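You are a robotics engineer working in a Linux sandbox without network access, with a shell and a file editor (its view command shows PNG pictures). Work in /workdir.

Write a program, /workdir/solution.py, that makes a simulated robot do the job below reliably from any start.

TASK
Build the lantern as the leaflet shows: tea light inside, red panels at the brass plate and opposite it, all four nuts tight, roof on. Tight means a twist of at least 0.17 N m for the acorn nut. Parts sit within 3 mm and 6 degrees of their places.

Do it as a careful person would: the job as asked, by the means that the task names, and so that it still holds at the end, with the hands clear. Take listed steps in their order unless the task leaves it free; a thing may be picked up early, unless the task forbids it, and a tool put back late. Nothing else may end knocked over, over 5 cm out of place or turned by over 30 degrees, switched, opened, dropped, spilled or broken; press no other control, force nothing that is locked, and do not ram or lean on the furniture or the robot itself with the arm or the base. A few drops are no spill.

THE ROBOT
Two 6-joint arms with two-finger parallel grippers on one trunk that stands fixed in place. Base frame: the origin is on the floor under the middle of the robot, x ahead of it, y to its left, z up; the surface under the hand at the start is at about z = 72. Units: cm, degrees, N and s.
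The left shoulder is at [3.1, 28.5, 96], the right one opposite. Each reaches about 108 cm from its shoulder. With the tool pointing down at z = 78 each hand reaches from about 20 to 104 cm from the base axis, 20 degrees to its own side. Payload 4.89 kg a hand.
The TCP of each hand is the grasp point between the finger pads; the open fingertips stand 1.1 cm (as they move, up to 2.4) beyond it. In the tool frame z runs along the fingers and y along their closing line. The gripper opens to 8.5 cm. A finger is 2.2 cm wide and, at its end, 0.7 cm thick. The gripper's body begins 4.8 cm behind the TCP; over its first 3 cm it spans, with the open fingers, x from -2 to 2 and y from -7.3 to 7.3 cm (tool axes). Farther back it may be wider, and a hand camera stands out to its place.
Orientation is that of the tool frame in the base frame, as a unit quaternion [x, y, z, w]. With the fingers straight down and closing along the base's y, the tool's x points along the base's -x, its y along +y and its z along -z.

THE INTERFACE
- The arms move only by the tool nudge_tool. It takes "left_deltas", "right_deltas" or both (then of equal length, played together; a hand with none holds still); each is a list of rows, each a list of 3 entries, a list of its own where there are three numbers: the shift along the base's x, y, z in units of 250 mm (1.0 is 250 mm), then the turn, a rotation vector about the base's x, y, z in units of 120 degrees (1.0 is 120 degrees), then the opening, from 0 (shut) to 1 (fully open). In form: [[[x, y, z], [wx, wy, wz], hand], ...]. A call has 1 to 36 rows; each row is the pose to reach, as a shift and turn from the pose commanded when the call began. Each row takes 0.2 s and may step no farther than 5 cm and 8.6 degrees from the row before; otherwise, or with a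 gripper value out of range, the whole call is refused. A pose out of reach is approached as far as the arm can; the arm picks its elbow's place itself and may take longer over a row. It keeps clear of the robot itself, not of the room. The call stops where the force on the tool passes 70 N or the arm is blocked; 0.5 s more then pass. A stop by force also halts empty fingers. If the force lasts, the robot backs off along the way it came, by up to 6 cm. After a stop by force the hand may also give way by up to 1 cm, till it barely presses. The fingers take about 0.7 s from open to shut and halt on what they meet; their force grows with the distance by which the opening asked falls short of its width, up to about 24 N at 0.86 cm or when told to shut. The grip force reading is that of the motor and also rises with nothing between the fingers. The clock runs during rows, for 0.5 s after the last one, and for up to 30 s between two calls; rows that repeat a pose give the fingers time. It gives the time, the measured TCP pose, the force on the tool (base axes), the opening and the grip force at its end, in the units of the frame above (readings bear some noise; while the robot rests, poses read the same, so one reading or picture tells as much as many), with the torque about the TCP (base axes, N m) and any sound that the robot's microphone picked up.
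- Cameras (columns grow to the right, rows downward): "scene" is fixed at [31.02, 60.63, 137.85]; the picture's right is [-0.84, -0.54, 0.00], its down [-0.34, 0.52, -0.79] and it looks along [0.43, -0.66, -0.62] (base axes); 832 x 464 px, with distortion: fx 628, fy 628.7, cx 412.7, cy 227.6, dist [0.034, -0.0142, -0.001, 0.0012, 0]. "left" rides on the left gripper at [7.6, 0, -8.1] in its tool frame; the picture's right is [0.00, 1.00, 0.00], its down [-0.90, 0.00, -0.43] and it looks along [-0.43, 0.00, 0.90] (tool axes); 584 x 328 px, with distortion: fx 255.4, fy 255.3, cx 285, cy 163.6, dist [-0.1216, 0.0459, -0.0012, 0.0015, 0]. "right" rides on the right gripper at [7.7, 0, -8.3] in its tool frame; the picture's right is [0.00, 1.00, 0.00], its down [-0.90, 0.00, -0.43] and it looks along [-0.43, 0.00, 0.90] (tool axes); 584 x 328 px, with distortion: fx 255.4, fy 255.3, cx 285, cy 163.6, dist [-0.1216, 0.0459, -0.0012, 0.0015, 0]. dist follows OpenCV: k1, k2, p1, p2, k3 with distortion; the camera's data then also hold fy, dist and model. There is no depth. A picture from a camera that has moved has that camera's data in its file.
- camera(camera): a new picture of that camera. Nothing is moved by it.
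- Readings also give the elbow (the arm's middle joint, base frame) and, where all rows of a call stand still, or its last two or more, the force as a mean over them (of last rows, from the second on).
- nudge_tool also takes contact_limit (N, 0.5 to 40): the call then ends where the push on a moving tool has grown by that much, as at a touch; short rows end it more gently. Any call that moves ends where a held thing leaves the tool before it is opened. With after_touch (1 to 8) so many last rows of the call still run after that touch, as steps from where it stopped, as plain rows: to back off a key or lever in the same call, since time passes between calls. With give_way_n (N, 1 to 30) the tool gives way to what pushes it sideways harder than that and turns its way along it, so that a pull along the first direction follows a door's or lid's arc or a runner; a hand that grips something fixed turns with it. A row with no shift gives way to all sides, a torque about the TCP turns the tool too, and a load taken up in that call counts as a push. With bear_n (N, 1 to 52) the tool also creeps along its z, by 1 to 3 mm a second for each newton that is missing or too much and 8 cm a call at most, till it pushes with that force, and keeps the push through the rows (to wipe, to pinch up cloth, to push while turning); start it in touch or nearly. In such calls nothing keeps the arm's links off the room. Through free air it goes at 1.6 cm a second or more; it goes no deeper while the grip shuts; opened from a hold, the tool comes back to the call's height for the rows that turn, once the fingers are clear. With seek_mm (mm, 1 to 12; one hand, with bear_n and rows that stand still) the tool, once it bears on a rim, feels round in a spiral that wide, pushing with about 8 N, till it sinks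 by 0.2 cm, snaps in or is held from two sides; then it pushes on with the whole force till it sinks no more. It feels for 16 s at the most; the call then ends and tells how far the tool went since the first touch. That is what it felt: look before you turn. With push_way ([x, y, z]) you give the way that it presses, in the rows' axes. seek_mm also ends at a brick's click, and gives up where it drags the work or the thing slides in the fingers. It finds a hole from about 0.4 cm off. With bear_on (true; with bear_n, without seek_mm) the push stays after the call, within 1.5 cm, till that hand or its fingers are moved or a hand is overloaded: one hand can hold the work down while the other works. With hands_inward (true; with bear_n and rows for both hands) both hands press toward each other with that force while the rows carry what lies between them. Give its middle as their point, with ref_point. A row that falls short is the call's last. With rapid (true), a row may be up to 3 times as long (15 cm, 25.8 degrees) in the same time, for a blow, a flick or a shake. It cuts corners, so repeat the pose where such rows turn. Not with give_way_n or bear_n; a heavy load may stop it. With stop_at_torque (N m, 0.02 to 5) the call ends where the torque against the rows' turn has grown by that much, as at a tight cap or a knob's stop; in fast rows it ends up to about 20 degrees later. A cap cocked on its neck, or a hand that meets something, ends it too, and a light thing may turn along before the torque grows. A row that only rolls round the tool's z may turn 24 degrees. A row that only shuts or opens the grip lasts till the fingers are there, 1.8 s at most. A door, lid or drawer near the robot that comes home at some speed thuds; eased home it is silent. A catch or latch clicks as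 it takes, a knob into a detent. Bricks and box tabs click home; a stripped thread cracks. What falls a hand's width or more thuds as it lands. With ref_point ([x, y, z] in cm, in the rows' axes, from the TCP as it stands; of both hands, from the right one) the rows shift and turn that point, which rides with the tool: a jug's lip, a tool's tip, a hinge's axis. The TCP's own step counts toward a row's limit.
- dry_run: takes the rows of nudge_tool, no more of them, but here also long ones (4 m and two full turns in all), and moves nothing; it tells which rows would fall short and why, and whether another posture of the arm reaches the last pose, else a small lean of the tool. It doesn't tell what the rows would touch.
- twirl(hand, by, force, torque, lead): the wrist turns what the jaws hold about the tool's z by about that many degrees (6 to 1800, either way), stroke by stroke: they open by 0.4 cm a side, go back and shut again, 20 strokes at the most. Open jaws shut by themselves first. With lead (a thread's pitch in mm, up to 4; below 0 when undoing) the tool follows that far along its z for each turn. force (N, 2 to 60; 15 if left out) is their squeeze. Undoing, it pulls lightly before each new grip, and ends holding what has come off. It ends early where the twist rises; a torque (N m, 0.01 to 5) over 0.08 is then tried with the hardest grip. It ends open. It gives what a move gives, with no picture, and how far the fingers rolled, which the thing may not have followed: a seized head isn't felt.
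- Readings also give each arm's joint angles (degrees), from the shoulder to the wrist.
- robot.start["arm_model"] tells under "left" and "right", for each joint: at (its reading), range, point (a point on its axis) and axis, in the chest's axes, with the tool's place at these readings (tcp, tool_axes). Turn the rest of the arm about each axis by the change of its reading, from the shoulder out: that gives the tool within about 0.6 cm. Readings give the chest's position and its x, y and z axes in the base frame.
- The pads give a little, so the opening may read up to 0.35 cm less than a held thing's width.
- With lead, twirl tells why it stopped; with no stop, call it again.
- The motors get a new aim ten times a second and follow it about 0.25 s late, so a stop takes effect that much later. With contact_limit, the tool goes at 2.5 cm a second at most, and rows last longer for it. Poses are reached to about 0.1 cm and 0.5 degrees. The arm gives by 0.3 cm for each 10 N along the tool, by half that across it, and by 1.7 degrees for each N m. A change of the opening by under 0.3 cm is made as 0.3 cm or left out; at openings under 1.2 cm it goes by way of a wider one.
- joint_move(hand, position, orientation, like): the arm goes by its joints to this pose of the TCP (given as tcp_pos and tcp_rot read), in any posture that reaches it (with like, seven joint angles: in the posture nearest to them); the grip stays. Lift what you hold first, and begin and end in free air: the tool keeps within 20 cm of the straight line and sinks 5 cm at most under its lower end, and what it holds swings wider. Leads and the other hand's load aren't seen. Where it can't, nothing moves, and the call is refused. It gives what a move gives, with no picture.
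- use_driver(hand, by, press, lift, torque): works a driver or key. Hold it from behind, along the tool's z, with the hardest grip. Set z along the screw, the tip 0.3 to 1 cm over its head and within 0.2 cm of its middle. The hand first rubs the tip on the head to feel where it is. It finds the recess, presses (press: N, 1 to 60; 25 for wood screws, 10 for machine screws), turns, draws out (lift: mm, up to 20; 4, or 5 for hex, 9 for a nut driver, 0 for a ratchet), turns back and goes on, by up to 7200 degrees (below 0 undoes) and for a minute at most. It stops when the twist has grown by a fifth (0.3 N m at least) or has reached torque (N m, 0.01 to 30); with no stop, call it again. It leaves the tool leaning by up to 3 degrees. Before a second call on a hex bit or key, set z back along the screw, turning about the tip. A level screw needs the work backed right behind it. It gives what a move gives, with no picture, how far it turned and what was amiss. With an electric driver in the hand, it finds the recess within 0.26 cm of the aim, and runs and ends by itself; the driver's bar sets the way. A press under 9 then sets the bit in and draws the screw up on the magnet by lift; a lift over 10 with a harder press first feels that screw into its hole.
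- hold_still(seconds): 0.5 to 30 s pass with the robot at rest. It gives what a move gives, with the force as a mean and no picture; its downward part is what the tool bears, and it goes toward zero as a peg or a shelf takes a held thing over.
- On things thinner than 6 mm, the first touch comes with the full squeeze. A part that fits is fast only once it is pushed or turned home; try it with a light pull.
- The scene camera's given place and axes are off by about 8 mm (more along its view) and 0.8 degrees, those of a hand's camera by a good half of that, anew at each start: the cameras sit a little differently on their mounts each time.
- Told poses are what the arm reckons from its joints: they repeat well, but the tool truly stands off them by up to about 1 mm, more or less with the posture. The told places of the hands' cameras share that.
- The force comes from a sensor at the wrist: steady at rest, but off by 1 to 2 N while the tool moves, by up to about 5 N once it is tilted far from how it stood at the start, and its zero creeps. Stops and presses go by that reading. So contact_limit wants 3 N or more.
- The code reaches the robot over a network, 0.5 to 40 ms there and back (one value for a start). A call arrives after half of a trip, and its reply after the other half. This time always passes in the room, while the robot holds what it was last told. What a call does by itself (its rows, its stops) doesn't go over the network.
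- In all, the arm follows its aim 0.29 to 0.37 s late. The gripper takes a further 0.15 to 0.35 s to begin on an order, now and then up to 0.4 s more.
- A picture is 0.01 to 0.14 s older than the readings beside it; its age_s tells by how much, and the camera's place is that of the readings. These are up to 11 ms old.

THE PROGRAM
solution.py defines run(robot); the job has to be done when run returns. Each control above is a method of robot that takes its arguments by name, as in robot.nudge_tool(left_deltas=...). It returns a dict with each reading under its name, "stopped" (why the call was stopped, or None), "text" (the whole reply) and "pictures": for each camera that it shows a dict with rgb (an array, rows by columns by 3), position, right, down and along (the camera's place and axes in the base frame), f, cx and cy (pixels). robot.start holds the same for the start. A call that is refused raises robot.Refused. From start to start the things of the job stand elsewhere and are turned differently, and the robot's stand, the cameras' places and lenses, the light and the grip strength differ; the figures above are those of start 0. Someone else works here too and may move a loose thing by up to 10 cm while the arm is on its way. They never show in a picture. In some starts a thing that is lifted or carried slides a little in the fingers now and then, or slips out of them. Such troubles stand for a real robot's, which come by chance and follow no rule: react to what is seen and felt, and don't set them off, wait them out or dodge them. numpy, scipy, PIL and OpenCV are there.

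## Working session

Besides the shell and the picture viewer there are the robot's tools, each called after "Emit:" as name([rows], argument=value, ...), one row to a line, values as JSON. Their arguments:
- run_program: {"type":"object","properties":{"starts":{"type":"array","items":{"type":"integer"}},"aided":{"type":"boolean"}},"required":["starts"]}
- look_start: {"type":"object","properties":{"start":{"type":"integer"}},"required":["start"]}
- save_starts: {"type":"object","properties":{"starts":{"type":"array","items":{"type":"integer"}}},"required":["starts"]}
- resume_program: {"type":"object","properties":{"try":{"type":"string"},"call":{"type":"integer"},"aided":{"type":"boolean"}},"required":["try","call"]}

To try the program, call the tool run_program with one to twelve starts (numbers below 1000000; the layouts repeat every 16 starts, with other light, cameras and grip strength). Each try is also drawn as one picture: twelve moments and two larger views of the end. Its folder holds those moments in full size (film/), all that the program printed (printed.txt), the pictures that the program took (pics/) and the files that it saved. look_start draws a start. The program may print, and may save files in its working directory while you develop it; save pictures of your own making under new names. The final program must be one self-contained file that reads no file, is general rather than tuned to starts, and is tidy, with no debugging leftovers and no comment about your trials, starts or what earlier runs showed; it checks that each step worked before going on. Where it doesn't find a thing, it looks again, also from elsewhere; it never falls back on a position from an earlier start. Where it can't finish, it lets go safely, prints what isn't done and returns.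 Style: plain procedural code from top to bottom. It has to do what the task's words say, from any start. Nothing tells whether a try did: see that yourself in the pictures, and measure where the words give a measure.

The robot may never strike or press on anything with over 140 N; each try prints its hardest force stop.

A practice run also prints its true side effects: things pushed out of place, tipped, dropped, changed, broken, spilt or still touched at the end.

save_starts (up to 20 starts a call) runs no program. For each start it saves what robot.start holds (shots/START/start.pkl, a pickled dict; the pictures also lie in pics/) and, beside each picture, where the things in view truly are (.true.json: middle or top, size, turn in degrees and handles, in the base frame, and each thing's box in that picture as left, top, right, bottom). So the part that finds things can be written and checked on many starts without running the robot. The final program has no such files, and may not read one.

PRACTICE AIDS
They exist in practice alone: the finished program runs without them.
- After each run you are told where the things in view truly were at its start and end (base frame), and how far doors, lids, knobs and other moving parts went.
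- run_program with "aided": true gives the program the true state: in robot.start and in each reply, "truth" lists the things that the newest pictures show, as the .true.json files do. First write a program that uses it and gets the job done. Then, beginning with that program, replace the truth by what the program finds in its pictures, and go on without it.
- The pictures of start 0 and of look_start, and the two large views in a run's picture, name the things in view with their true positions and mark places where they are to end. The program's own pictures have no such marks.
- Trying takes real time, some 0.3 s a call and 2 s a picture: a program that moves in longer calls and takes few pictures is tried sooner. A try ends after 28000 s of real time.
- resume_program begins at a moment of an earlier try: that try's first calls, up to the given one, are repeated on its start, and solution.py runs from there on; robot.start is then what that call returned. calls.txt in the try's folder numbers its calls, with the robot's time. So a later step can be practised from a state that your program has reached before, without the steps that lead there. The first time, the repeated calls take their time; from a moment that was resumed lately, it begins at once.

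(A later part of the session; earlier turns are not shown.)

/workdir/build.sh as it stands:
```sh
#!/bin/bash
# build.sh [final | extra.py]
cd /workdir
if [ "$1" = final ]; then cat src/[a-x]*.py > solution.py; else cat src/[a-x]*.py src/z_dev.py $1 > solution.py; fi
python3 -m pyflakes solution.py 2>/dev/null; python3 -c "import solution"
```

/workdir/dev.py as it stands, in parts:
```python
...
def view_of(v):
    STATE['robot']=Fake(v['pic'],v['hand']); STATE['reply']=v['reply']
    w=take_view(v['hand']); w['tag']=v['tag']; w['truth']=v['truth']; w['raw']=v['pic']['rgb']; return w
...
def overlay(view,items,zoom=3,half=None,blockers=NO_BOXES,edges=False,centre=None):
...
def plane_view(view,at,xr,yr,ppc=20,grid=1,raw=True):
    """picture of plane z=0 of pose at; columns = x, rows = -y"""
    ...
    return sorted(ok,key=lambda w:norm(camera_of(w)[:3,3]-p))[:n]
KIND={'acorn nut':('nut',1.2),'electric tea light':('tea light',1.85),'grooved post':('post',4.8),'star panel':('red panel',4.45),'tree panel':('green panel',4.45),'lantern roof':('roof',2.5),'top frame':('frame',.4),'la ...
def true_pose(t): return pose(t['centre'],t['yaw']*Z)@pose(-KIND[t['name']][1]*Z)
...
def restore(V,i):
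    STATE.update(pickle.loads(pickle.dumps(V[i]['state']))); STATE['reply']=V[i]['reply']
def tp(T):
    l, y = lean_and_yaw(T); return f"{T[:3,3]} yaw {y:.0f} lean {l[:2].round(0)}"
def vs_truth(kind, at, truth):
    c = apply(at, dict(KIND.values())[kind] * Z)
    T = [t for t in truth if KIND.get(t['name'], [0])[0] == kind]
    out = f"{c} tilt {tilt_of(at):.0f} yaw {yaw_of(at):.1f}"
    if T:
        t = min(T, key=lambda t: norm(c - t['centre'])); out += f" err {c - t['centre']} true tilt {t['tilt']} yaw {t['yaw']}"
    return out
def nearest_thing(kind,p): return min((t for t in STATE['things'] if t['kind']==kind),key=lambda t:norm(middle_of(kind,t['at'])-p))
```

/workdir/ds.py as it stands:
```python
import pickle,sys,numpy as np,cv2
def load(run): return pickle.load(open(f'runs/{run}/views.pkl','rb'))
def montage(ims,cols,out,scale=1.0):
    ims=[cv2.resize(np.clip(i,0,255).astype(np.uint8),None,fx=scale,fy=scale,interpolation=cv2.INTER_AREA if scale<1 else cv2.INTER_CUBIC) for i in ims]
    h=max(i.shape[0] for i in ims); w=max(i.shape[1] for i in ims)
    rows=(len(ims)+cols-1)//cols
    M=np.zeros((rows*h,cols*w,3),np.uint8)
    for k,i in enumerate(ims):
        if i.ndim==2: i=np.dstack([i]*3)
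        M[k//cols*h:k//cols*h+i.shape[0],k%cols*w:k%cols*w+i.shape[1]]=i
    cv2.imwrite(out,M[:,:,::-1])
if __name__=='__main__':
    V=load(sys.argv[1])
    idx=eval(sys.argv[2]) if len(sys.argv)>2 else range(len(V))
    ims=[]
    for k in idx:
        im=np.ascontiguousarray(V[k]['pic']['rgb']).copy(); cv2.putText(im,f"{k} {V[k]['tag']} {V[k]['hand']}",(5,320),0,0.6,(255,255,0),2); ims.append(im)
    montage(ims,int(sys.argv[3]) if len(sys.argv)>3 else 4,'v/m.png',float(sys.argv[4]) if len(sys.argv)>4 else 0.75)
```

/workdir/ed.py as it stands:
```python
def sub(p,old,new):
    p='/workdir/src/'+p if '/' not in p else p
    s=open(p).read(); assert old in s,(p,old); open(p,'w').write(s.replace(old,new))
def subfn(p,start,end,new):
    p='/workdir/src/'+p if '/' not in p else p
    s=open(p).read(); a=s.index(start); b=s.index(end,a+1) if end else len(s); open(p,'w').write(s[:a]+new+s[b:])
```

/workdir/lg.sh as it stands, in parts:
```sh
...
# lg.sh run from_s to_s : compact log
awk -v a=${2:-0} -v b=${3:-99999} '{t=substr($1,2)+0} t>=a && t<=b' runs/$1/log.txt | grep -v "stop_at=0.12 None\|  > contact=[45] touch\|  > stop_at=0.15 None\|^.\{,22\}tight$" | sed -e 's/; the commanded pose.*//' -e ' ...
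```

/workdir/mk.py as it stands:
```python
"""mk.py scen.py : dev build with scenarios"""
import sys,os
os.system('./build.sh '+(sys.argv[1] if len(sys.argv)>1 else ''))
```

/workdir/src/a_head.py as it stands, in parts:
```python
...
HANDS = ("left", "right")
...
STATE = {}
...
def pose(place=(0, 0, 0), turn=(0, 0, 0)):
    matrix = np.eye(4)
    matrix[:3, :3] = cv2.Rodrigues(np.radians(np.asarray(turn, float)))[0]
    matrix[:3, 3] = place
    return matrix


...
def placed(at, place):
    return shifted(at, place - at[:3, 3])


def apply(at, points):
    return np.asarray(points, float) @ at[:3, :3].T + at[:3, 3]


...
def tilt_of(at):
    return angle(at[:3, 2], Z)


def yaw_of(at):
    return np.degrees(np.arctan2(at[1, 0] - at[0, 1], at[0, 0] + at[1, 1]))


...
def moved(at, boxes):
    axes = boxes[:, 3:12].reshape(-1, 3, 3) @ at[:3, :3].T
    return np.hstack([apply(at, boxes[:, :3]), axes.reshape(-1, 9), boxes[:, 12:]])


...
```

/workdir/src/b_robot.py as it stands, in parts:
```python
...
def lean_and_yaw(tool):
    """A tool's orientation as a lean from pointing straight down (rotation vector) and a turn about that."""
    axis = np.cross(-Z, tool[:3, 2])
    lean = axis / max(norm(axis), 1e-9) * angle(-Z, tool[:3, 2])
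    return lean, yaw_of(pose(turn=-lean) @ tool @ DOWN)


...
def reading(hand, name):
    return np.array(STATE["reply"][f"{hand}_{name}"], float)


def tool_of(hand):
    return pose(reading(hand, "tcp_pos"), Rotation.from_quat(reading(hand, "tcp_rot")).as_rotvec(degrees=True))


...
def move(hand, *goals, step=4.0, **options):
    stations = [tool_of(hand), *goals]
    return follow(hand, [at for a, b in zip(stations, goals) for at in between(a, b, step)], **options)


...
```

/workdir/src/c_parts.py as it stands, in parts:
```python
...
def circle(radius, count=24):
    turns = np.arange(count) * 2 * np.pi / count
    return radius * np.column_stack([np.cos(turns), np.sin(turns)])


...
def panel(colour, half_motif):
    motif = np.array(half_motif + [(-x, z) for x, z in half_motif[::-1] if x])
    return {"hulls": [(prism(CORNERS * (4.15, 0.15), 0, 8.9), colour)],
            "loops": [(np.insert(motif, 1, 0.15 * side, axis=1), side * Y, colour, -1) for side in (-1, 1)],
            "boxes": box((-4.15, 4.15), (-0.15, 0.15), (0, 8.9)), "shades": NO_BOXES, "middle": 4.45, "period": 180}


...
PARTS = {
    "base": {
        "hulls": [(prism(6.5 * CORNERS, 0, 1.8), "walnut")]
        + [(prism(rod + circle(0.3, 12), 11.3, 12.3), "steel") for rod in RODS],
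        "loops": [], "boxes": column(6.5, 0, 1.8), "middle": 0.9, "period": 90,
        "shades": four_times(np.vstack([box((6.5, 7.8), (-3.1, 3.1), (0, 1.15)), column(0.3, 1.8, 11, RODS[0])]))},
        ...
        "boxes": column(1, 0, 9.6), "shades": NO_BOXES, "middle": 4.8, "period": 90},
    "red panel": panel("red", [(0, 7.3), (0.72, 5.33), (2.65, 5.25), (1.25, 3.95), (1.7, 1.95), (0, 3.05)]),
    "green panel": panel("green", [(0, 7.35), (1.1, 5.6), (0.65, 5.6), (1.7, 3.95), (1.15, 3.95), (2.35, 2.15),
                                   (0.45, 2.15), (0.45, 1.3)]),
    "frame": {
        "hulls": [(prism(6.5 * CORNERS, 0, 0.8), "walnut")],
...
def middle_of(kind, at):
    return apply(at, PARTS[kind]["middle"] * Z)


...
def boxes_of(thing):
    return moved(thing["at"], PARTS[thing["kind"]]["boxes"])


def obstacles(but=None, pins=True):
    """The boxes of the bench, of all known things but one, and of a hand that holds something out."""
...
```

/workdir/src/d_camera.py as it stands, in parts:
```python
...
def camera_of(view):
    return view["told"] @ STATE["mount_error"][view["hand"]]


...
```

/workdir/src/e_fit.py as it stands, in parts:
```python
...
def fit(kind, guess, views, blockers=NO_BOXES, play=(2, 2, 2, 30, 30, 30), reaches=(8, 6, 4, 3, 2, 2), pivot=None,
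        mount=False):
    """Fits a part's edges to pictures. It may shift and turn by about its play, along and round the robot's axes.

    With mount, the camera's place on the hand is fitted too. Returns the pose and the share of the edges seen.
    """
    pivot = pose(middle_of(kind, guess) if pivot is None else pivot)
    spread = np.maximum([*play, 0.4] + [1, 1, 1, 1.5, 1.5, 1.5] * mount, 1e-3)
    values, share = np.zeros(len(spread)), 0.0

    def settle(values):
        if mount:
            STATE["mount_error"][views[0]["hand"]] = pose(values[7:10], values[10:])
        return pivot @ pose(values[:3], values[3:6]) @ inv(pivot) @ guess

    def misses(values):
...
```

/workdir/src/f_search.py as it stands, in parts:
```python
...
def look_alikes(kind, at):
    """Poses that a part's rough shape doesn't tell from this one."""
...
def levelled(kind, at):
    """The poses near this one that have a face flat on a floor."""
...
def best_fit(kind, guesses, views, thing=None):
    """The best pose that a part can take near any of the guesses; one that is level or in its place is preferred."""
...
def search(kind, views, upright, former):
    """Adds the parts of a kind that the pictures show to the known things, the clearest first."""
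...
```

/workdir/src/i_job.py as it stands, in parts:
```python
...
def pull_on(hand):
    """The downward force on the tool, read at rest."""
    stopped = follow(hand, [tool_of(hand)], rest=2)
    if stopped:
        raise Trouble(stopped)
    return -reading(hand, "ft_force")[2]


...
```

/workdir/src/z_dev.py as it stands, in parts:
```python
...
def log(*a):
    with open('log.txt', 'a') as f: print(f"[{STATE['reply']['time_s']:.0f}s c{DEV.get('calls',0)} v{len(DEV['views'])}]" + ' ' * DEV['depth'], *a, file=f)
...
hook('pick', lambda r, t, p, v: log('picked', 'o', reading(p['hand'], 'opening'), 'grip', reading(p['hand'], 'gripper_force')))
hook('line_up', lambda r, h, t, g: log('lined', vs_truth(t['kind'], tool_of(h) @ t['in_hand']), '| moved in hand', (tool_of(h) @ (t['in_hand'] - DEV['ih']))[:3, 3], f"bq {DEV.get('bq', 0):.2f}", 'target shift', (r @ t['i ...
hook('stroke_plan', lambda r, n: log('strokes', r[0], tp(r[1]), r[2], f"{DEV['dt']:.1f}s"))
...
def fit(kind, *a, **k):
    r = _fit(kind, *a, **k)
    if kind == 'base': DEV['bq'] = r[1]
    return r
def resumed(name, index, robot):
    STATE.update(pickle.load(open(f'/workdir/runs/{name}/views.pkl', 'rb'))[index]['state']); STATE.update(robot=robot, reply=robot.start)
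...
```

View /workdir/v/m.png

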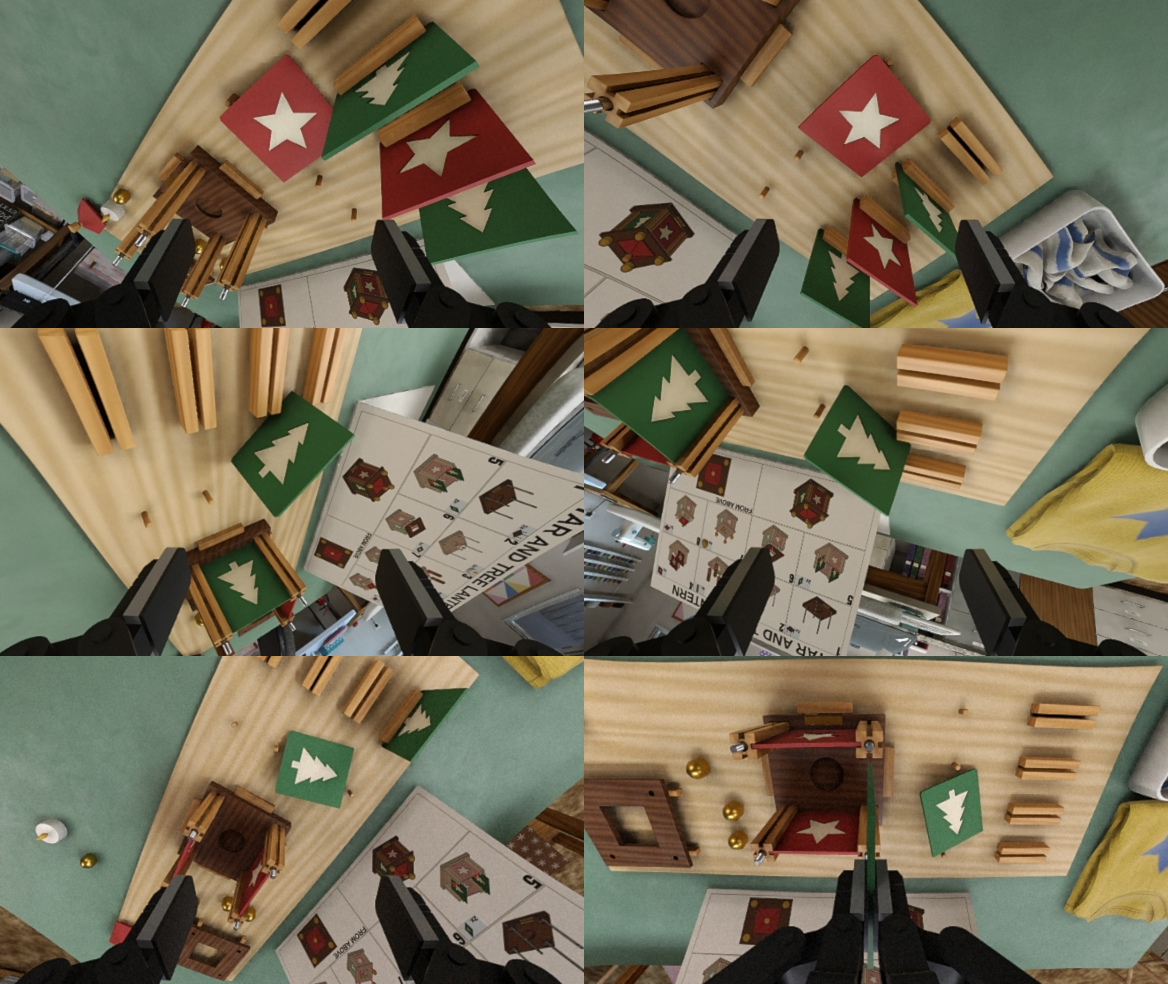

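```bash
cd /workdir; grep -h "lined" runs/020_start{9,5,13}/log.txt | awk '$8+0<92 || 1' | grep -v "yaw -\?[0-9.]* err.*9[23]\.[0-9]*\] tilt" | sed -e 's/  */ /g' -e 's/ true tilt/ T/' -e 's/| moved in hand//' | awk '{print}' | grep " 9[01]\.[0-9]*\]" | cut -c1-175; awk '{t=substr($1,2)+0} t>=920&&t<=953' runs/020_start9/log.txt | cut -c1-170; python3 - <<'E'
from dev import *
V=load('020_start9'); restore(V,120); W=[view_of(V[i]) for i in (119,120)]
th=nearest_thing('green panel',np.array([87,18.3,77.3]))
at,q=best_fit('green panel',look_alikes('green panel',th['at']),W,th); print(q,vs_truth('green panel',at,W[0]['truth']))
tr=pose((87,18.3,72.9),90*Z)
ims=[overlay(w,[('green panel',a)],zoom=4,half=72,blockers=obstacles(th)[2:],edges=True) for a in (at,tr) for w in W]
montage(ims,2,'v/m.png')
E
```

```text
[515s c254 v71] lined [71.11 -8.06 90.66] tilt 0 yaw 88.6 err [ 0.01 0.04 -0.14] T 1 yaw 89.0  [ 0.01 0.01 -0.06] bq 0.69 target shift [-0.02 0. -0. ]
[699s c341 v91] lined [80.8 -8.09 90.57] tilt 0 yaw 89.3 err [-0. 0.01 -0.33] T 2 yaw 90.0  [ 0. 0. -0.16] bq 0.78 target shift [-0. 0.03 -0. ]
[985s c466 v124] lined [74.21 -4.2 91.18] tilt 1 yaw 7.7 err [-0.89 -0.1 -0.02] T 29 yaw -170.0  [-0. -0. 0.21] bq 0.66 target shift [0.06 0.08 0. ]
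[1020s c478 v125] lined [75.04 -3.6 91.37] tilt 3 yaw 6.5 err [-1.16 -0.2 -0.33] T 43 yaw -170.0  [-0.01 0.01 0.12] bq 0.72 target shift [0.1 0.08 0. ]
[1230s c567 v144] lined [75.96 -3.27 91.12] tilt 0 yaw -2.1 err [ 0.06 -0.07 0.52] T 0 yaw 0.0  [0. 0.06 0.37] bq 0.69 target shift [ 0.01 0.1 -0. ]
[1305s c595 v148] lined [76.04 -3.35 90.51] tilt 0 yaw -1.8 err [0.04 0.05 0.01] T 1 yaw -1.0  [-0. 0. -0.18] bq 0.64 target shift [ 0.12 0.09 -0. ]
[1402s c619 v150] lined [76.72 -2.96 90.82] tilt 12 yaw 5.2 err [ 0.22 0.14 -1.28] T 42 yaw 5.0  [-0.8 -0.12 0.26] bq 0.61 target shift [-0.05 0.09 -0. ]
[533s c263 v76] lined [76.21 6.76 90.62] tilt 0 yaw 90.1 err [ 0.01 -0.04 0.12] T 0 yaw 90.0  [-0. -0. -0.03] bq 0.74 target shift [ 0.02 0.03 -0. ]
[719s c357 v99] lined [85.87 6.75 90.56] tilt 0 yaw 90.0 err [-0.03 0.05 0.06] T 1 yaw -90.0  [ 0.02 -0. -0.15] bq 0.80 target shift [-0.01 0.05 0. ]
[567s c276 v83] lined [66.23 11.79 90.86] tilt 0 yaw 90.0 err [0.03 0.09 0.16] T 1 yaw 90.0  [-0.05 0.02 0.13] bq 0.72 target shift [0.05 0.04 0. ]
[757s c365 v103] lined [75.84 11.67 90.82] tilt 0 yaw 89.5 err [ 0.04 -0.13 0.42] T 0 yaw -90.0  [0.04 0. 0.14] bq 0.82 target shift [-0.02 0.08 0. ]
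[930s c452 v123] lined [70.98 16.58 91.01] tilt 0 yaw -0.7 err [ 0.08 -0.02 0.41] T 1 yaw 0.0  [-0. 0.01 0.3 ] bq 0.77 target shift [0.04 0.07 0. ]
[923s c450 v122]   > contact=6 touch [86.8  18.43 83.35] yaw 90 lean [-1. -4.] F [-0.3 -1.6  0.6] T [0.14 0.03 0.02] o 0.28
[925s c451 v122] picked o 0.28 grip 20.2
[931s c454 v123] lined [75.98 -3.32 91.  ] tilt 0 yaw -1.3 err [-0.02 -0.02  0.4 ] true tilt 1 yaw -180.0 | moved in hand [0.01 0.12 0.31] bq 0.67 target shift [ 0.01  0.
[934s c456 v123]   > contact=5 touch [76.12 -3.3  92.47] yaw 1 lean [ 0. -0.] F [ 0.1 -0.7  0.5] T [0.09 0.04 0.  ] o 0.28
[952s c457 v123]   > bear_n=7 seek_mm=3 None [75.46 -3.41 91.62] yaw 5 lean [ 0. -1.] F [-2.9 -5.   6.7] T [-0.07 -0.08 -0.14] o 0.32
[953s c458 v123]   > contact=5 touch [75.36 -3.42 91.51] yaw 5 lean [-0. -1.] F [-1.8 -3.8  0.7] T [-0.09  0.15 -0.11] o 0.32
0.7469601856867741 [87.06 18.31 77.49] tilt 4 yaw 88.7 err [0.06 0.01 0.19] true tilt 0 yaw -90.0
```

View /workdir/v/m.png

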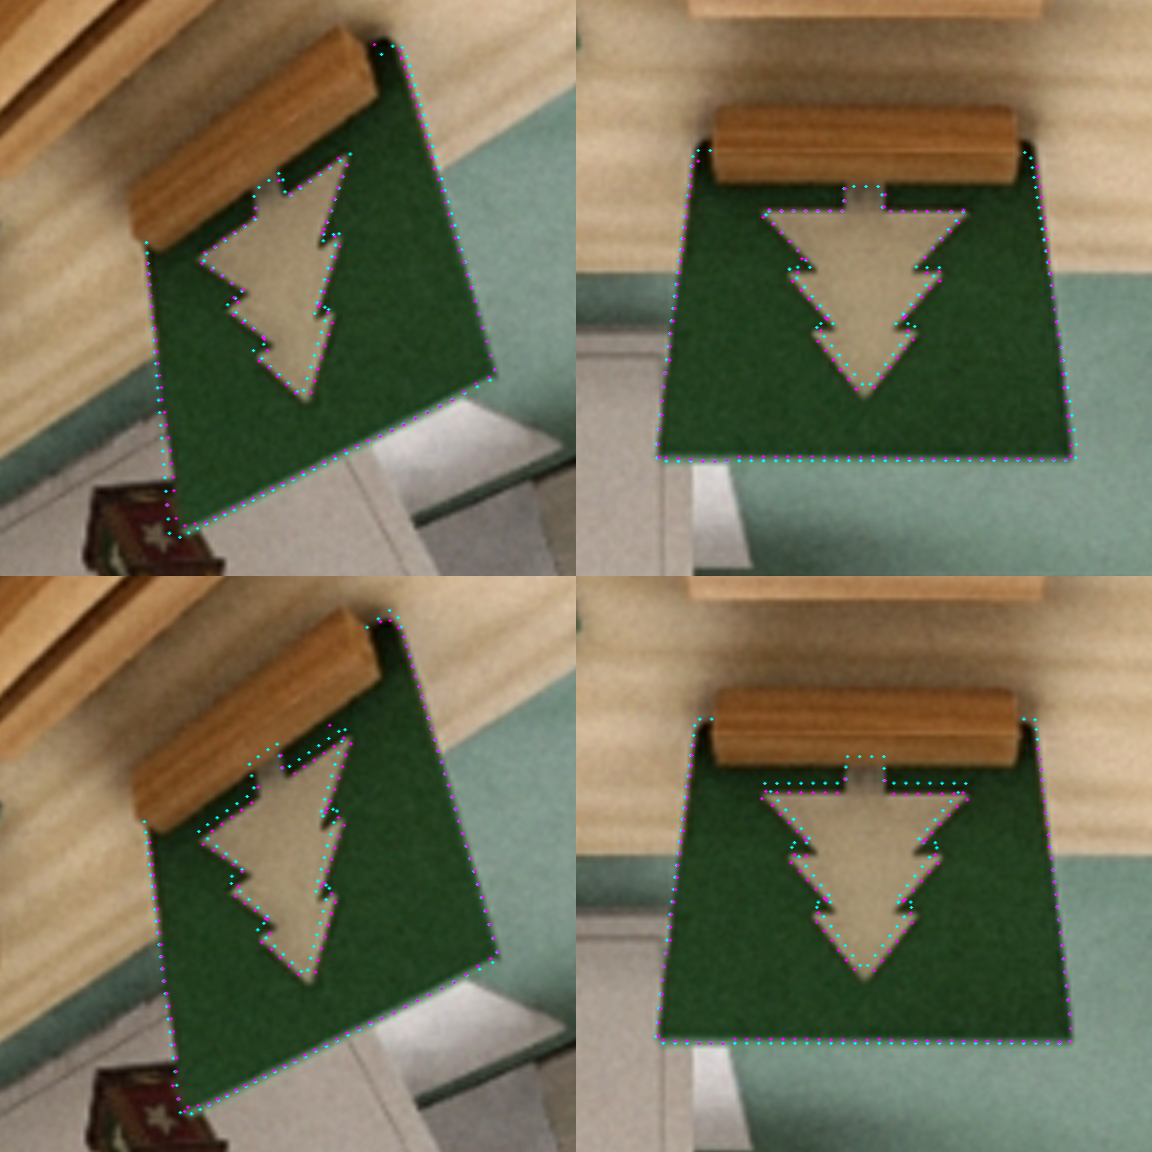

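```bash
cd /workdir; cat > t12.py <<'E'
from dev import *
from scipy.optimize import least_squares
cases={'red panel':[('020_start1',(66,67),(68.9,24.2,74.2)),('020_start13',(78,79),(59.3,35.2,73.5)),('020_start13',(98,99),(81.3,25.4,74.4)),('020_start9',(86,87),(74.8,3.6,74.8))],
'green panel':[('020_start13',(118,119),(65.5,38.4,74.6)),('020_start13',(138,139),(86.7,31.8,73.6)),('020_start5',(146,147),(86.3,27.7,77))]}
ims=[]
for kind,cs in cases.items():
    loops=PARTS[kind]['loops']; acc=[]
    for run,idx,c in cs:
        V=load(run); restore(V,idx[1]); W=[view_of(V[i]) for i in idx]; th=nearest_thing(kind,np.array(c))
        PARTS[kind]['loops']=loops
        at,q=best_fit(kind,look_alikes(kind,th['at']),W,th)
        PARTS[kind]['loops']=[]
        at,q2=fit(kind,at,W,obstacles(th)[2:],reaches=(3,3,2,2)); print(kind,q,q2,vs_truth(kind,at,W[0]['truth']))
        for w in W:
            side=np.sign(apply(inv(at),camera_of(w)[:3,3])[1])
            acc.append(plane_view(w,at@pose((0,.15*side,0),90*X),(-4.6,4.6),(-.4,9.3),60,0).astype(float))
    m=np.median(acc,axis=0).astype(np.uint8); m=np.ascontiguousarray(m)
    for x in range(-4,5): cv2.line(m,(int((x+4.6)*60),0),(int((x+4.6)*60),600),(0,255,255),1)
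    for z in range(0,10): cv2.line(m,(0,int((9.3-z)*60)),(600,int((9.3-z)*60)),(0,255,255),1); cv2.putText(m,str(z),(2,int((9.3-z)*60)),0,.5,(255,255,255))
    for p in loops[0][0]: cv2.circle(m,(int((p[0]+4.6)*60),int((9.3-p[2])*60)),3,(0,0,255),-1)
    ims.append(m)
montage(ims,2,'v/m.png')
E
python3 t12.py
```

```text
red panel 0.858339944587472 0.9391926072462445 [69.01 24.27 74.12] tilt 90 yaw 70.8 err [ 0.11  0.07 -0.08] true tilt 90 yaw -94.0
red panel 0.8265035794529287 0.9340621141130878 [59.4  35.24 73.66] tilt 107 yaw -92.4 err [0.1  0.04 0.16] true tilt 108 yaw -91.0
red panel 0.8471553019100363 0.9404125491707496 [81.33 25.48 74.58] tilt 72 yaw -171.4 err [0.03 0.08 0.18] true tilt 72 yaw 8.0
red panel 0.8407889738215335 0.8693257482683127 [74.75  3.75 74.83] tilt 90 yaw -50.8 err [-0.05  0.15  0.03] true tilt 90 yaw -51.0
green panel 0.7867051697116537 0.9139303813032987 [65.55 38.36 74.78] tilt 89 yaw -89.9 err [ 0.05 -0.04  0.18] true tilt 90 yaw -90.0
green panel 0.6998091169110593 0.8453710748900473 [86.71 31.78 73.7 ] tilt 90 yaw 156.4 err [ 0.01 -0.02  0.1 ] true tilt 89 yaw -16.0
green panel 0.7698118609973219 0.9082076552602676 [86.29 27.75 77.05] tilt 90 yaw 42.6 err [-0.01  0.05  0.05] true tilt 90 yaw -138.0
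```

View /workdir/v/m.png

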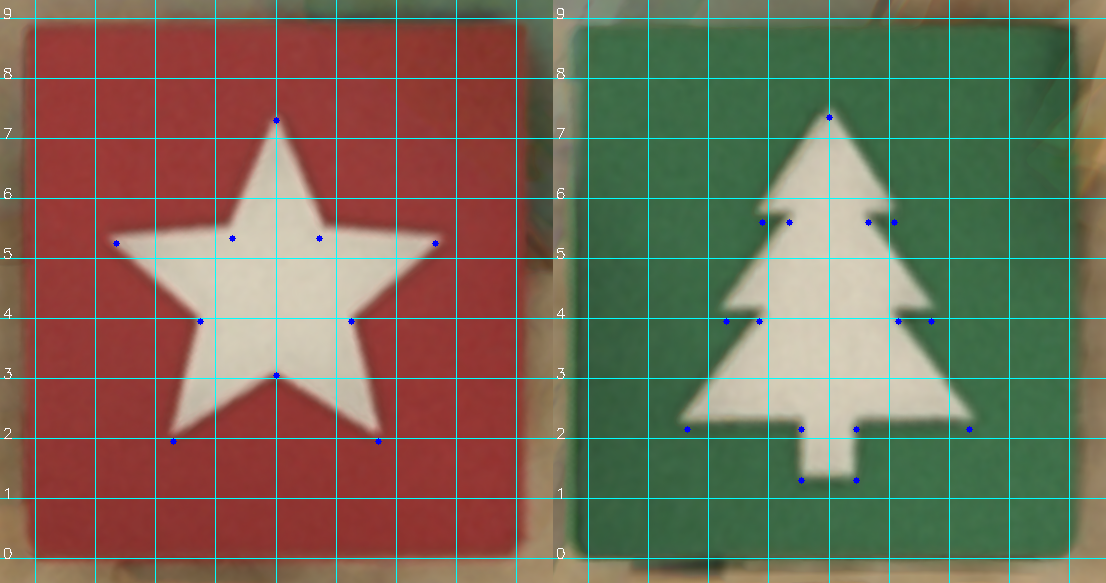

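```bash
cd /workdir; python3 - <<'E'
from ed import *
subfn('c_parts.py','    "red panel": panel(','    "frame": {','''    "red panel": panel("red", [(0, 7.45), (0.79, 5.54), (2.85, 5.38), (1.28, 4.03), (1.76, 2.02), (0, 3.1)]),
    "green panel": panel("green", [(0, 7.57), (1.25, 5.78), (0.62, 5.78), (1.85, 4.13), (1.05, 4.13), (2.5, 2.3),
                                   (0.42, 2.3), (0.42, 1.35)]),
''')
E
cat > t13.py <<'E'
from dev import *
import re
# refit every logged inspection of some kinds
for run in sys.argv[2:]:
    V=load(run)
    for l in open(f'runs/{run}/log.txt'):
        m=re.match(r'\[\d+s c\d+ v(\d+)\] inspected (.*?) (left|right) q (\S+) \[(.*?)\]',l)
        if m and re.search(sys.argv[1],m[2]):
            i=int(m[1]); n=3 if m[2]=='nut' else 2; restore(V,i-1); W=[view_of(V[j]) for j in range(i-n,i)]
            th=nearest_thing(m[2],np.array(m[5].split(),float))
            at,q=best_fit(m[2],look_alikes(m[2],th['at']),W,th); print(run[4:],i,m[2][:5],m[4],f'{q:.2f}',vs_truth(m[2],at,W[0]['truth']))
E
python3 t13.py panel 020_start5 020_start13 | sed -e 's/ yaw [-0-9.]*$//' | awk 'NR<14||NR>22' | cut -c1-120
cat > s2.py <<'E'
def dev_run(robot):
    resumed('020_start9', 122, robot)
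    h, th = STATE['held']; t0 = tool_of(h)
    def truth():
        T = STATE['reply']['truth']
        return '; '.join(f"{t['name'][:4]} {t['centre']} t{t['tilt']} y{t['yaw']}" for t in T if 'centre' in t and t['name'][:4] in ('groo', 'tree', 'lant') and abs(t['centre'][1] + 4) < (5 if 'base' in t['name'] else 2))
    log(tp(t0), truth()); zero = np.r_[reading(h, 'ft_force'), reading(h, 'ft_torque')]
    for dy in (0, .1, -.1, .2, -.2):
        out = []
        for dx in (0, .1, -.1, .2, -.2):
            p = np.array([t0[0, 3] + dx, t0[1, 3] + dy, 92.6])
            move(h, placed(t0, p), step=.5, rest=1)
            move(h, placed(t0, p - 1.3 * Z), step=.05, contact_limit=3); pull_on(h)
            d = np.r_[reading(h, 'ft_force'), reading(h, 'ft_torque')] - zero
            out.append(f"{(tool_of(h)[:3,3]-t0[:3,3])[:2]} z{tool_of(h)[2,3]:.2f} Fz{d[2]:.1f} Ty{d[4]:.2f}")
            move(h, placed(t0, p), step=.3)
        log('R', dy, ' | '.join(out)); log(truth())
E
python3 mk.py s2.py
```

```text
start5 61 red p 0.78 0.84 [74.13 33.25 77.37] tilt 0 yaw 89.7 err [ 0.13 -0.05  0.07] true tilt 0
start5 74 red p 0.74 0.81 [76.31  7.47 86.93] tilt 15 yaw 90.5 err [ 0.01 -0.03  0.13] true tilt 15
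start5 78 red p 0.73 0.80 [76.42  6.82 79.16] tilt 0 yaw 89.6 err [0.12 0.02 0.06] true tilt 0
start5 80 red p 0.78 0.82 [86.11 33.27 77.36] tilt 0 yaw 89.6 err [ 0.11 -0.03  0.06] true tilt 0
start5 93 red p 0.72 0.85 [86.34 35.73 77.09] tilt 90 yaw 94.7 err [ 0.04 -0.07  0.09] true tilt 90
start5 97 red p 0.79 0.76 [85.88 33.18 77.43] tilt 3 yaw -89.6 err [ 0.08 -0.02  0.13] true tilt 3
start5 101 red p 0.73 0.85 [85.94  6.66 79.16] tilt 0 yaw -90.4 err [ 0.14 -0.04  0.06] true tilt 0
start5 103 green 0.69 0.81 [80.1  33.26 77.32] tilt 2 yaw 89.6 err [ 0.1  -0.04  0.02] true tilt 0
start5 116 green 0.73 0.81 [80.17 33.25 77.29] tilt 2 yaw -90.7 err [ 0.17 -0.05 -0.01] true tilt 0
start5 129 green 0.70 0.78 [92.1  33.25 77.39] tilt 2 yaw 90.0 err [ 0.1  -0.05  0.09] true tilt 0
start5 142 green 0.70 0.79 [92.11 33.2  77.38] tilt 2 yaw 90.4 err [0.01 0.   0.08] true tilt 0
start5 146 green 0.66 0.72 [81.05 11.52 79.15] tilt 0 yaw -0.7 err [-0.05 -0.08  0.05] true tilt 0
start5 148 green 0.77 0.81 [86.3  27.74 77.05] tilt 90 yaw 43.6 err [0.   0.04 0.05] true tilt 90
start13 85 red p 0.70 0.84 [66.35 11.75 79.18] tilt 0 yaw 90.0 err [ 0.05 -0.05  0.08] true tilt 0
start13 87 red p 0.83 0.85 [76.2  38.25 77.38] tilt 0 yaw 89.9 err [ 0.2  -0.05  0.08] true tilt 0
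start13 100 red p 0.85 0.95 [81.33 25.48 74.53] tilt 72 yaw -171.5 err [0.03 0.08 0.13] true tilt 72
start13 105 red p 0.75 0.85 [75.97 11.91 79.18] tilt 0 yaw -89.5 err [0.17 0.01 0.08] true tilt 0
start13 107 green 0.72 0.78 [70.11 38.25 77.39] tilt 2 yaw 90.5 err [ 0.11 -0.05  0.09] true tilt 0
start13 120 green 0.79 0.89 [65.55 38.36 74.75] tilt 89 yaw -89.8 err [ 0.05 -0.04  0.15] true tilt 90
start13 125 green 0.60 0.72 [71.1  16.59 79.19] tilt 0 yaw 1.1 err [ 0.1  -0.01  0.09] true tilt 0
start13 127 green 0.76 0.81 [82.14 38.23 77.34] tilt 2 yaw 90.2 err [ 0.14 -0.07  0.04] true tilt 0
start13 140 green 0.70 0.85 [86.73 31.76 73.69] tilt 89 yaw 156.8 err [ 0.03 -0.04  0.09] true tilt 89
start13 152 green 0.77 0.88 [86.72 31.74 73.71] tilt 89 yaw 156.9 err [ 0.02 -0.06  0.11] true tilt 89
start13 157 green 0.54 0.69 [71.01  6.97 79.18] tilt 0 yaw -179.8 err [ 0.01 -0.03  0.08] true tilt 0
```

Emit:
resume_program(try="020_start9", call=454, aided=true)

```text
start 9: the program ran to its end; ended at 1118 s after 100 calls; force stops 0; side effects: lantern panel3 is still touched; picture: runs/021_start9/film.png
truly, at the start (base frame, cm): electric tea light middle [49.3, -23.3, 73.8], turned 150.0 degrees; grooved post middle [69.0, 6.8, 77.7], turned -90.0 degrees; grooved post middle [75.0, 6.8, 77.7], turned -90.0 degrees; grooved post middle [81.0, 6.8, 77.7], turned -90.0 degrees; grooved post middle [87.0, 6.8, 77.7], turned -90.0 degrees; star panel middle [69.0, 18.3, 77.3], turned -90.0 degrees; star panel middle [81.0, 18.3, 77.3], turned -90.0 degrees; tree panel middle [75.0, 18.3, 77.3], turned -90.0 degrees; tree panel middle [87.0, 18.3, 77.3], turned -90.0 degrees; top frame middle [83.0, -35.2, 74.5], turned -90.0 degrees;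 lantern roof middle [67.5, -40.8, 75.4], turned -90.0 degrees; acorn nut middle [56.1, -26.0, 73.2], turned -44.0 degrees; acorn nut middle [75.4, -24.0, 74.1], turned 122.0 degrees; acorn nut middle [81.0, -20.7, 74.1], turned -90.0 degrees; acorn nut middle [85.3, -21.0, 74.1], turned 71.0 degrees; napkin middle [70.4, 40.5, 73.9], its own corners [[62.6, 49.6, 72.5], [63.2, 33.2, 72.5], [77.9, 32.0, 73.6], [77.2, 46.5, 72.5]], 35% lying open
truly, at the end (base frame, cm): electric tea light middle [49.3, -23.3, 73.8], turned 150.0 degrees; grooved post middle [80.8, -3.4, 78.9], turned -89.0 degrees; grooved post middle [71.2, -3.4, 78.9], turned -93.0 degrees; grooved post middle [71.3, -12.9, 78.9], turned -90.0 degrees; grooved post middle [80.8, -13.0, 78.9], turned -90.0 degrees; star panel middle [71.3, -8.2, 79.1], turned 91.0 degrees; star panel middle [80.8, -8.3, 79.1], turned 89.0 degrees; tree panel middle [80.6, 7.5, 74.5], turned 108.0 degrees; tree panel middle [75.9, -3.6, 88.2], turned -180.0 degrees; top frame middle [83.0, -35.2, 74.5], turned -90.0 degrees; lantern roof middle [67.5, -40.8, 75.4], turned -90.0 degrees; acorn nut middle [56.1, -26.0, 73.2], turned -44.0 degrees; acorn nut middle [75.4, -24.0, 74.1], turned 122.0 degrees; acorn nut middle [81.0, -20.7, 74.1], turned -90.0 degrees; acorn nut middle [85.3, -21.0, 74.1], turned 71.0 degrees; lantern base middle [76.0, -8.2, 79.0], turned -90.0 degrees
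```

```bash
cd /workdir; grep -v "  > " runs/021_start9/log.txt | sed -e 's/  */ /g' | cut -c1-330
```

```text
[931s c0 v0] scenario {} /workdir/runs/021_start9
[931s c0 v0] [76.02 -3.37 94.95] yaw 0 lean [ 0. -0.] groo [80.8, -3.3, 78.9] t0 y-90.0; groo [71.2, -3.4, 78.9] t0 y-90.0; tree [76.0, -3.3, 90.6] t1 y-180.0; lant [76.0, -8.2, 79.0] t0 y-90.0
[977s c20 v0] R 0 [-0.01 -0.02] z91.31 Fz-0.3 Ty-0.04 | [0.05 0.03] z91.34 Fz-0.7 Ty-0.04 | [-0.09 0.01] z91.36 Fz-0.6 Ty-0.15 | [ 0.18 -0.05] z92.47 Fz-0.1 Ty-0.07 | [-0.21 0.01] z91.26 Fz-0.2 Ty-0.03
[977s c20 v0] groo [80.8, -3.4, 78.9] t0 y-92.0; groo [71.2, -3.4, 78.9] t0 y-90.0; tree [75.8, -3.3, 88.2] t1 y-180.0; lant [76.0, -8.2, 79.0] t0 y-90.0
[1009s c40 v0] R 0.1 [0.01 0.13] z92.46 Fz0.1 Ty-0.06 | [0.17 0.15] z92.47 Fz-0.1 Ty-0.05 | [-0.07 0.13] z92.45 Fz0.0 Ty-0.08 | [0.19 0.18] z92.48 Fz0.2 Ty-0.13 | [-0.13 0.09] z91.32 Fz-0.6 Ty-0.07
[1009s c40 v0] groo [80.8, -3.4, 78.9] t0 y-93.0; groo [71.2, -3.4, 78.9] t0 y-88.0; tree [75.8, -3.2, 88.2] t1 y-180.0; lant [76.0, -8.2, 79.0] t0 y-90.0
[1050s c60 v0] R -0.1 [-0.04 -0.1 ] z91.36 Fz-0.3 Ty0.00 | [ 0.05 -0.11] z92.17 Fz-0.2 Ty0.10 | [-0.11 -0.13] z91.31 Fz-0.7 Ty0.03 | [ 0.26 -0.03] z92.48 Fz-0.2 Ty0.00 | [-0.23 -0.11] z91.31 Fz-0.9 Ty-0.04
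[1050s c60 v0] groo [80.8, -3.4, 78.9] t0 y-90.0; groo [71.2, -3.4, 78.9] t0 y-91.0; tree [75.8, -3.5, 88.2] t2 y-180.0; lant [76.0, -8.2, 79.0] t0 y-90.0
[1076s c80 v0] R 0.2 [0.06 0.18] z92.46 Fz-0.5 Ty0.00 | [0.1 0.16] z92.45 Fz-0.5 Ty-0.03 | [-0.09 0.27] z92.64 Fz-0.6 Ty0.04 | [0.23 0.19] z92.47 Fz-0.1 Ty-0.08 | [-0.18 0.24] z92.66 Fz-0.1 Ty0.06
[1076s c80 v0] groo [80.8, -3.4, 78.9] t0 y-90.0; groo [71.2, -3.4, 78.9] t1 y-89.0; tree [75.8, -3.1, 88.2] t1 y-180.0; lant [76.0, -8.2, 79.0] t0 y-90.0
[1118s c100 v0] R -0.2 [ 0. -0.18] z91.39 Fz-0.2 Ty0.00 | [ 0.14 -0.24] z92.26 Fz-0.1 Ty0.00 | [-0.09 -0.21] z91.24 Fz-0.7 Ty-0.04 | [ 0.14 -0.21] z92.25 Fz-0.8 Ty0.00 | [-0.22 -0.16] z91.33 Fz-0.6 Ty0.03
[1118s c100 v0] groo [80.8, -3.4, 78.9] t0 y-89.0; groo [71.2, -3.4, 78.9] t0 y-93.0; tree [75.9, -3.6, 88.2] t2 y-180.0; lant [76.0, -8.2, 79.0] t0 y-90.0
[1118s c100 v0] end 1569s real
```

```bash
cd /workdir; cat > t14.py <<'E'
from dev import *
V=load('020_start9'); restore(V,122); w=view_of(V[122]); h,th=STATE['held']
print(STATE['base'][:3,3],yaw_of(STATE['base']),[ (t['centre'],t['yaw']) for t in w['truth'] if 'base' in t['name']])
at=tool_of(h)@th['in_hand']
blockers = np.vstack([moved(at, PARTS[th['kind']]["boxes"])] + [boxes_of(t) for t in STATE["things"] if t is not th])
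base, share = fit("base", STATE["base"], [w], blockers, (0.1, 0.1, 0.01, 0, 0, 0.7), (4, 3, 2, 2)); print(base[:3,3],yaw_of(base),share)
for t in STATE['things']:
    if t['kind']=='post': print(vs_truth('post',t['at'],w['truth']))
im=overlay(w,[('base',STATE['base']),('green panel',at)],zoom=4.5,half=115,blockers=blockers[1:],edges=True,centre=apply(STATE['base'],(-2,1.5,6)))
montage([im],1,'v/m.png')
E
python3 t14.py
```

```text
[75.98 -8.13 72.96] -0.12644545470560153 [([76.0, -8.2, 79.0], -90.0)]
[75.99 -8.07 72.96] -0.12263694937792147 0.6659431597103457
[80.75 -3.33 78.96] tilt 0 yaw -0.3 err [-0.05 -0.03  0.06] true tilt 0 yaw -90.0
[71.19 -3.31 78.96] tilt 0 yaw -0.6 err [-0.01  0.09  0.06] true tilt 0 yaw -90.0
[ 80.73 -12.87  78.96] tilt 0 yaw 92.5 err [-0.07  0.13  0.06] true tilt 0 yaw -90.0
[ 71.14 -12.89  78.96] tilt 0 yaw 90.2 err [-0.16  0.11  0.06] true tilt 0 yaw -90.0
```

View /workdir/v/m.png

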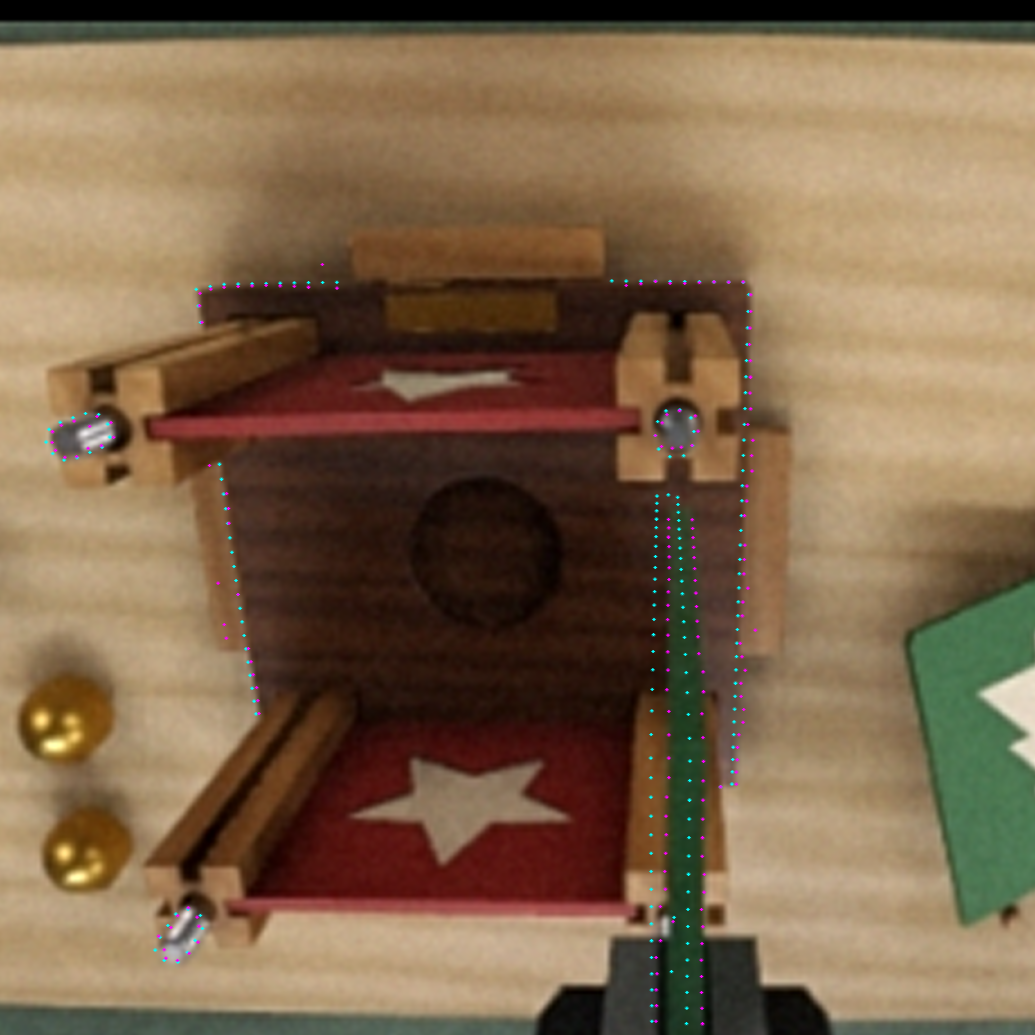

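```bash
cd /workdir; python3 - <<'E'
from ed import *
sub('e_fit.py','''    pivot = pose(middle_of(kind, guess) if pivot is None else pivot)
''','''    pivot = pose(middle_of(kind, guess)) if pivot is None else pivot
''')
sub('e_fit.py','''It may shift and turn by about its play, along and round the robot's axes.''','''It may shift and turn by about its play, along and round the pivot's axes.''')
E
cat > t15.py <<'E'
from dev import *
for run in sys.argv[1:]:
    V=load(run); out=[]
    for i,v in enumerate(V):
        if v['tag']=='line_up' and v['state']['held']:
            restore(V,i); w=view_of(v); h,th=STATE['held']; k=th['kind']; tool=tool_of(h); g=tool@th['in_hand']
            at,q=fit(k,g,[w],obstacles(th)[2:],(.03,.3,.5,0,1,0),pivot=placed(tool,apply(g,th['grip']['point'])))
            d=inv(tool)[:3,:3]@(middle_of(k,at)-middle_of(k,g))
            blockers = np.vstack([moved(at, PARTS[k]["boxes"])] + [boxes_of(t) for t in STATE["things"] if t is not th])
            base, share = fit("base", STATE["base"], [w], blockers, (0.2, 0.2, 0.01, 0, 0, 0.7), (4, 3, 2, 2))
            b=inv(tool)[:3,:3]@(base-STATE['base'])[:3,3]
            out.append(f"{h[0]}:{k[:3]} y{lean_and_yaw(tool)[1]:.0f} {d[1]:+.2f}/{b[1]:+.2f}")
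    print(run,{h[0]:STATE['mount_error'][h][:3,3] for h in HANDS}); print('   ',' | '.join(out))
E
python3 t15.py 020_start9 020_start5 020_start13 020_start12 020_start8
```

```text
020_start9 {'l': array([ 0.02, -0.38,  0.08]), 'r': array([ 0.46,  0.66, -0.57])}
    r:pos y-0 +0.12/+0.06 | l:pos y-0 +0.18/+0.08 | r:pos y-0 +0.09/+0.03 | r:pos y-0 +0.09/+0.05 | r:red y90 +0.11/+0.03 | r:red y90 +0.05/+0.00 | l:gre y0 +0.15/+0.07 | l:gre y10 +0.04/+0.08 | l:gre y8 +0.01/+0.07 | l:gre y91 -0.06/+0.00 | r:gre y90 +0.09/+0.00 | l:gre y0 +0.16/+0.11 | r:gre y-1 +0.09/+0.10 | r:gre y11 -0.04/+0.08 | r:gre y4 +0.00/+0.10
020_start5 {'l': array([ 0.06, -0.3 ,  0.57]), 'r': array([-0.25,  0.11, -0.06])}
    l:tea y-0 +0.05/+0.06 | l:pos y-0 +0.07/+0.07 | l:pos y0 +0.05/+0.01 | l:pos y0 +0.02/-0.01 | l:pos y-0 +0.03/+0.01 | l:red y90 -0.02/-0.02 | l:red y-90 +0.06/+0.01 | l:red y90 -0.02/+0.01 | l:gre y-0 +0.07/+0.02
020_start13 {'l': array([ 0.08,  0.61, -0.4 ]), 'r': array([-0.22,  0.27, -1.17])}
    l:pos y0 +0.02/+0.05 | l:pos y0 +0.01/+0.03 | l:pos y0 +0.01/+0.01 | l:pos y-0 +0.01/+0.02 | r:red y90 +0.03/-0.05 | r:red y90 +0.01/+0.02 | r:gre y0 +0.05/+0.07 | r:gre y0 +0.08/+0.05
020_start12 {'l': array([0.2 , 0.27, 0.7 ]), 'r': array([-0.01,  0.01, -0.32])}
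    l:pos y0 -0.05/+0.01 | l:pos y-0 -0.07/-0.02 | l:pos y0 -0.05/-0.00 | l:pos y0 -0.04/-0.00 | r:fra y-0 +0.05/-0.05 | l:nut y-0 -0.03/-0.00 | l:nut y0 -0.02/-0.02 | r:nut y30 +0.07/-0.06 | l:nut y-0 -0.05/-0.02 | l:nut y0 -0.06/-0.01 | l:roo y-0 -0.05/+0.03
020_start8 {'l': array([ 0.23,  0.23, -0.24]), 'r': array([-0.21,  0.13, -0.82])}
    l:pos y-0 +0.02/-0.01 | l:pos y-0 +0.07/-0.00 | l:pos y-0 +0.06/-0.00 | l:pos y0 +0.05/-0.00 | r:fra y-0 -0.03/-0.08 | l:nut y0 +0.05/-0.01 | l:nut y0 +0.05/-0.02 | l:nut y-0 +0.03/-0.01 | r:nut y-0 -0.03/-0.04 | l:nut y-0 +0.02/-0.01 | r:nut y0 -0.00/+0.01 | l:nut y0 +0.03/+0.05 | l:nut y-0 +0.01/+0.07
```

```bash
cd /workdir; cat > t16.py <<'E'
from dev import *
import re
S=[]
for run in ('020_start5','020_start13','020_start9'):
    V=load(run)
    for l in open(f'runs/{run}/log.txt'):
        m=re.match(r'\[\d+s c\d+ v(\d+)\] inspected (.*?panel) (left|right) q (\S+) \[(.*?)\].*true tilt 0 ',l)
        if m and len([s for s in S if s[0]==run and s[1]==m[2]])<3:
            i=int(m[1]); S.append((run,m[2],[V[i-1]],[view_of(V[j]) for j in (i-2,i-1)],np.array(m[5].split(),float)))
for kind in ('red panel','green panel'):
    L=PARTS[kind]['loops']
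    for dz,sc,y in ((0,1,1),(.05,1,1),(0,1.02,1),(0,1,1.4),(.05,1,1.4),(0,.98,1.4),(0,1,2)):
        PARTS[kind]['loops']=[((p-4.45*Z)*(sc,y,sc)+(4.45+dz)*Z,*r) for p,*r in L]; out=[]
        for run,k,V,W,c in S:
            if k==kind:
                restore(V,0); th=nearest_thing(k,c); g=levelled(k,max((fit(k,a,W,obstacles(th)[2:]) for a in look_alikes(k,th['at'])),key=lambda r:r[1])[0])[-1]
                at,q=fit(k,max((fit(k,a,W,obstacles(th)[2:]) for a in look_alikes(k,th['at'])),key=lambda r:r[1])[0],W,obstacles(th)[2:]); out.append((q,tilt_of(at),middle_of(k,at)[2]-STATE['base'][2,3]-(4.45 if c[2]<78.5 else 6.25)))
        print(kind,dz,sc,y,np.mean(out,axis=0).round(3))
E
python3 t16.py
```

```text
red panel 0 1 1 [0.8  0.37 0.02]
red panel 0.05 1 1 [ 0.82  0.5  -0.03]
red panel 0 1.02 1 [0.79 0.47 0.01]
red panel 0 1 1.4 [0.79 0.43 0.05]
red panel 0.05 1 1.4 [ 0.8   0.31 -0.01]
red panel 0 0.98 1.4 [0.79 0.41 0.06]
red panel 0 1 2 [0.73 1.29 0.06]
green panel 0 1 1 [ 0.78  1.63 -0.02]
green panel 0.05 1 1 [ 0.8   1.25 -0.05]
green panel 0 1.02 1 [ 0.77  1.86 -0.04]
green panel 0 1 1.4 [ 0.76  2.25 -0.01]
green panel 0.05 1 1.4 [ 0.77  1.74 -0.04]
green panel 0 0.98 1.4 [0.76 2.03 0.  ]
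green panel 0 1 2 [0.69 3.27 0.  ]
```

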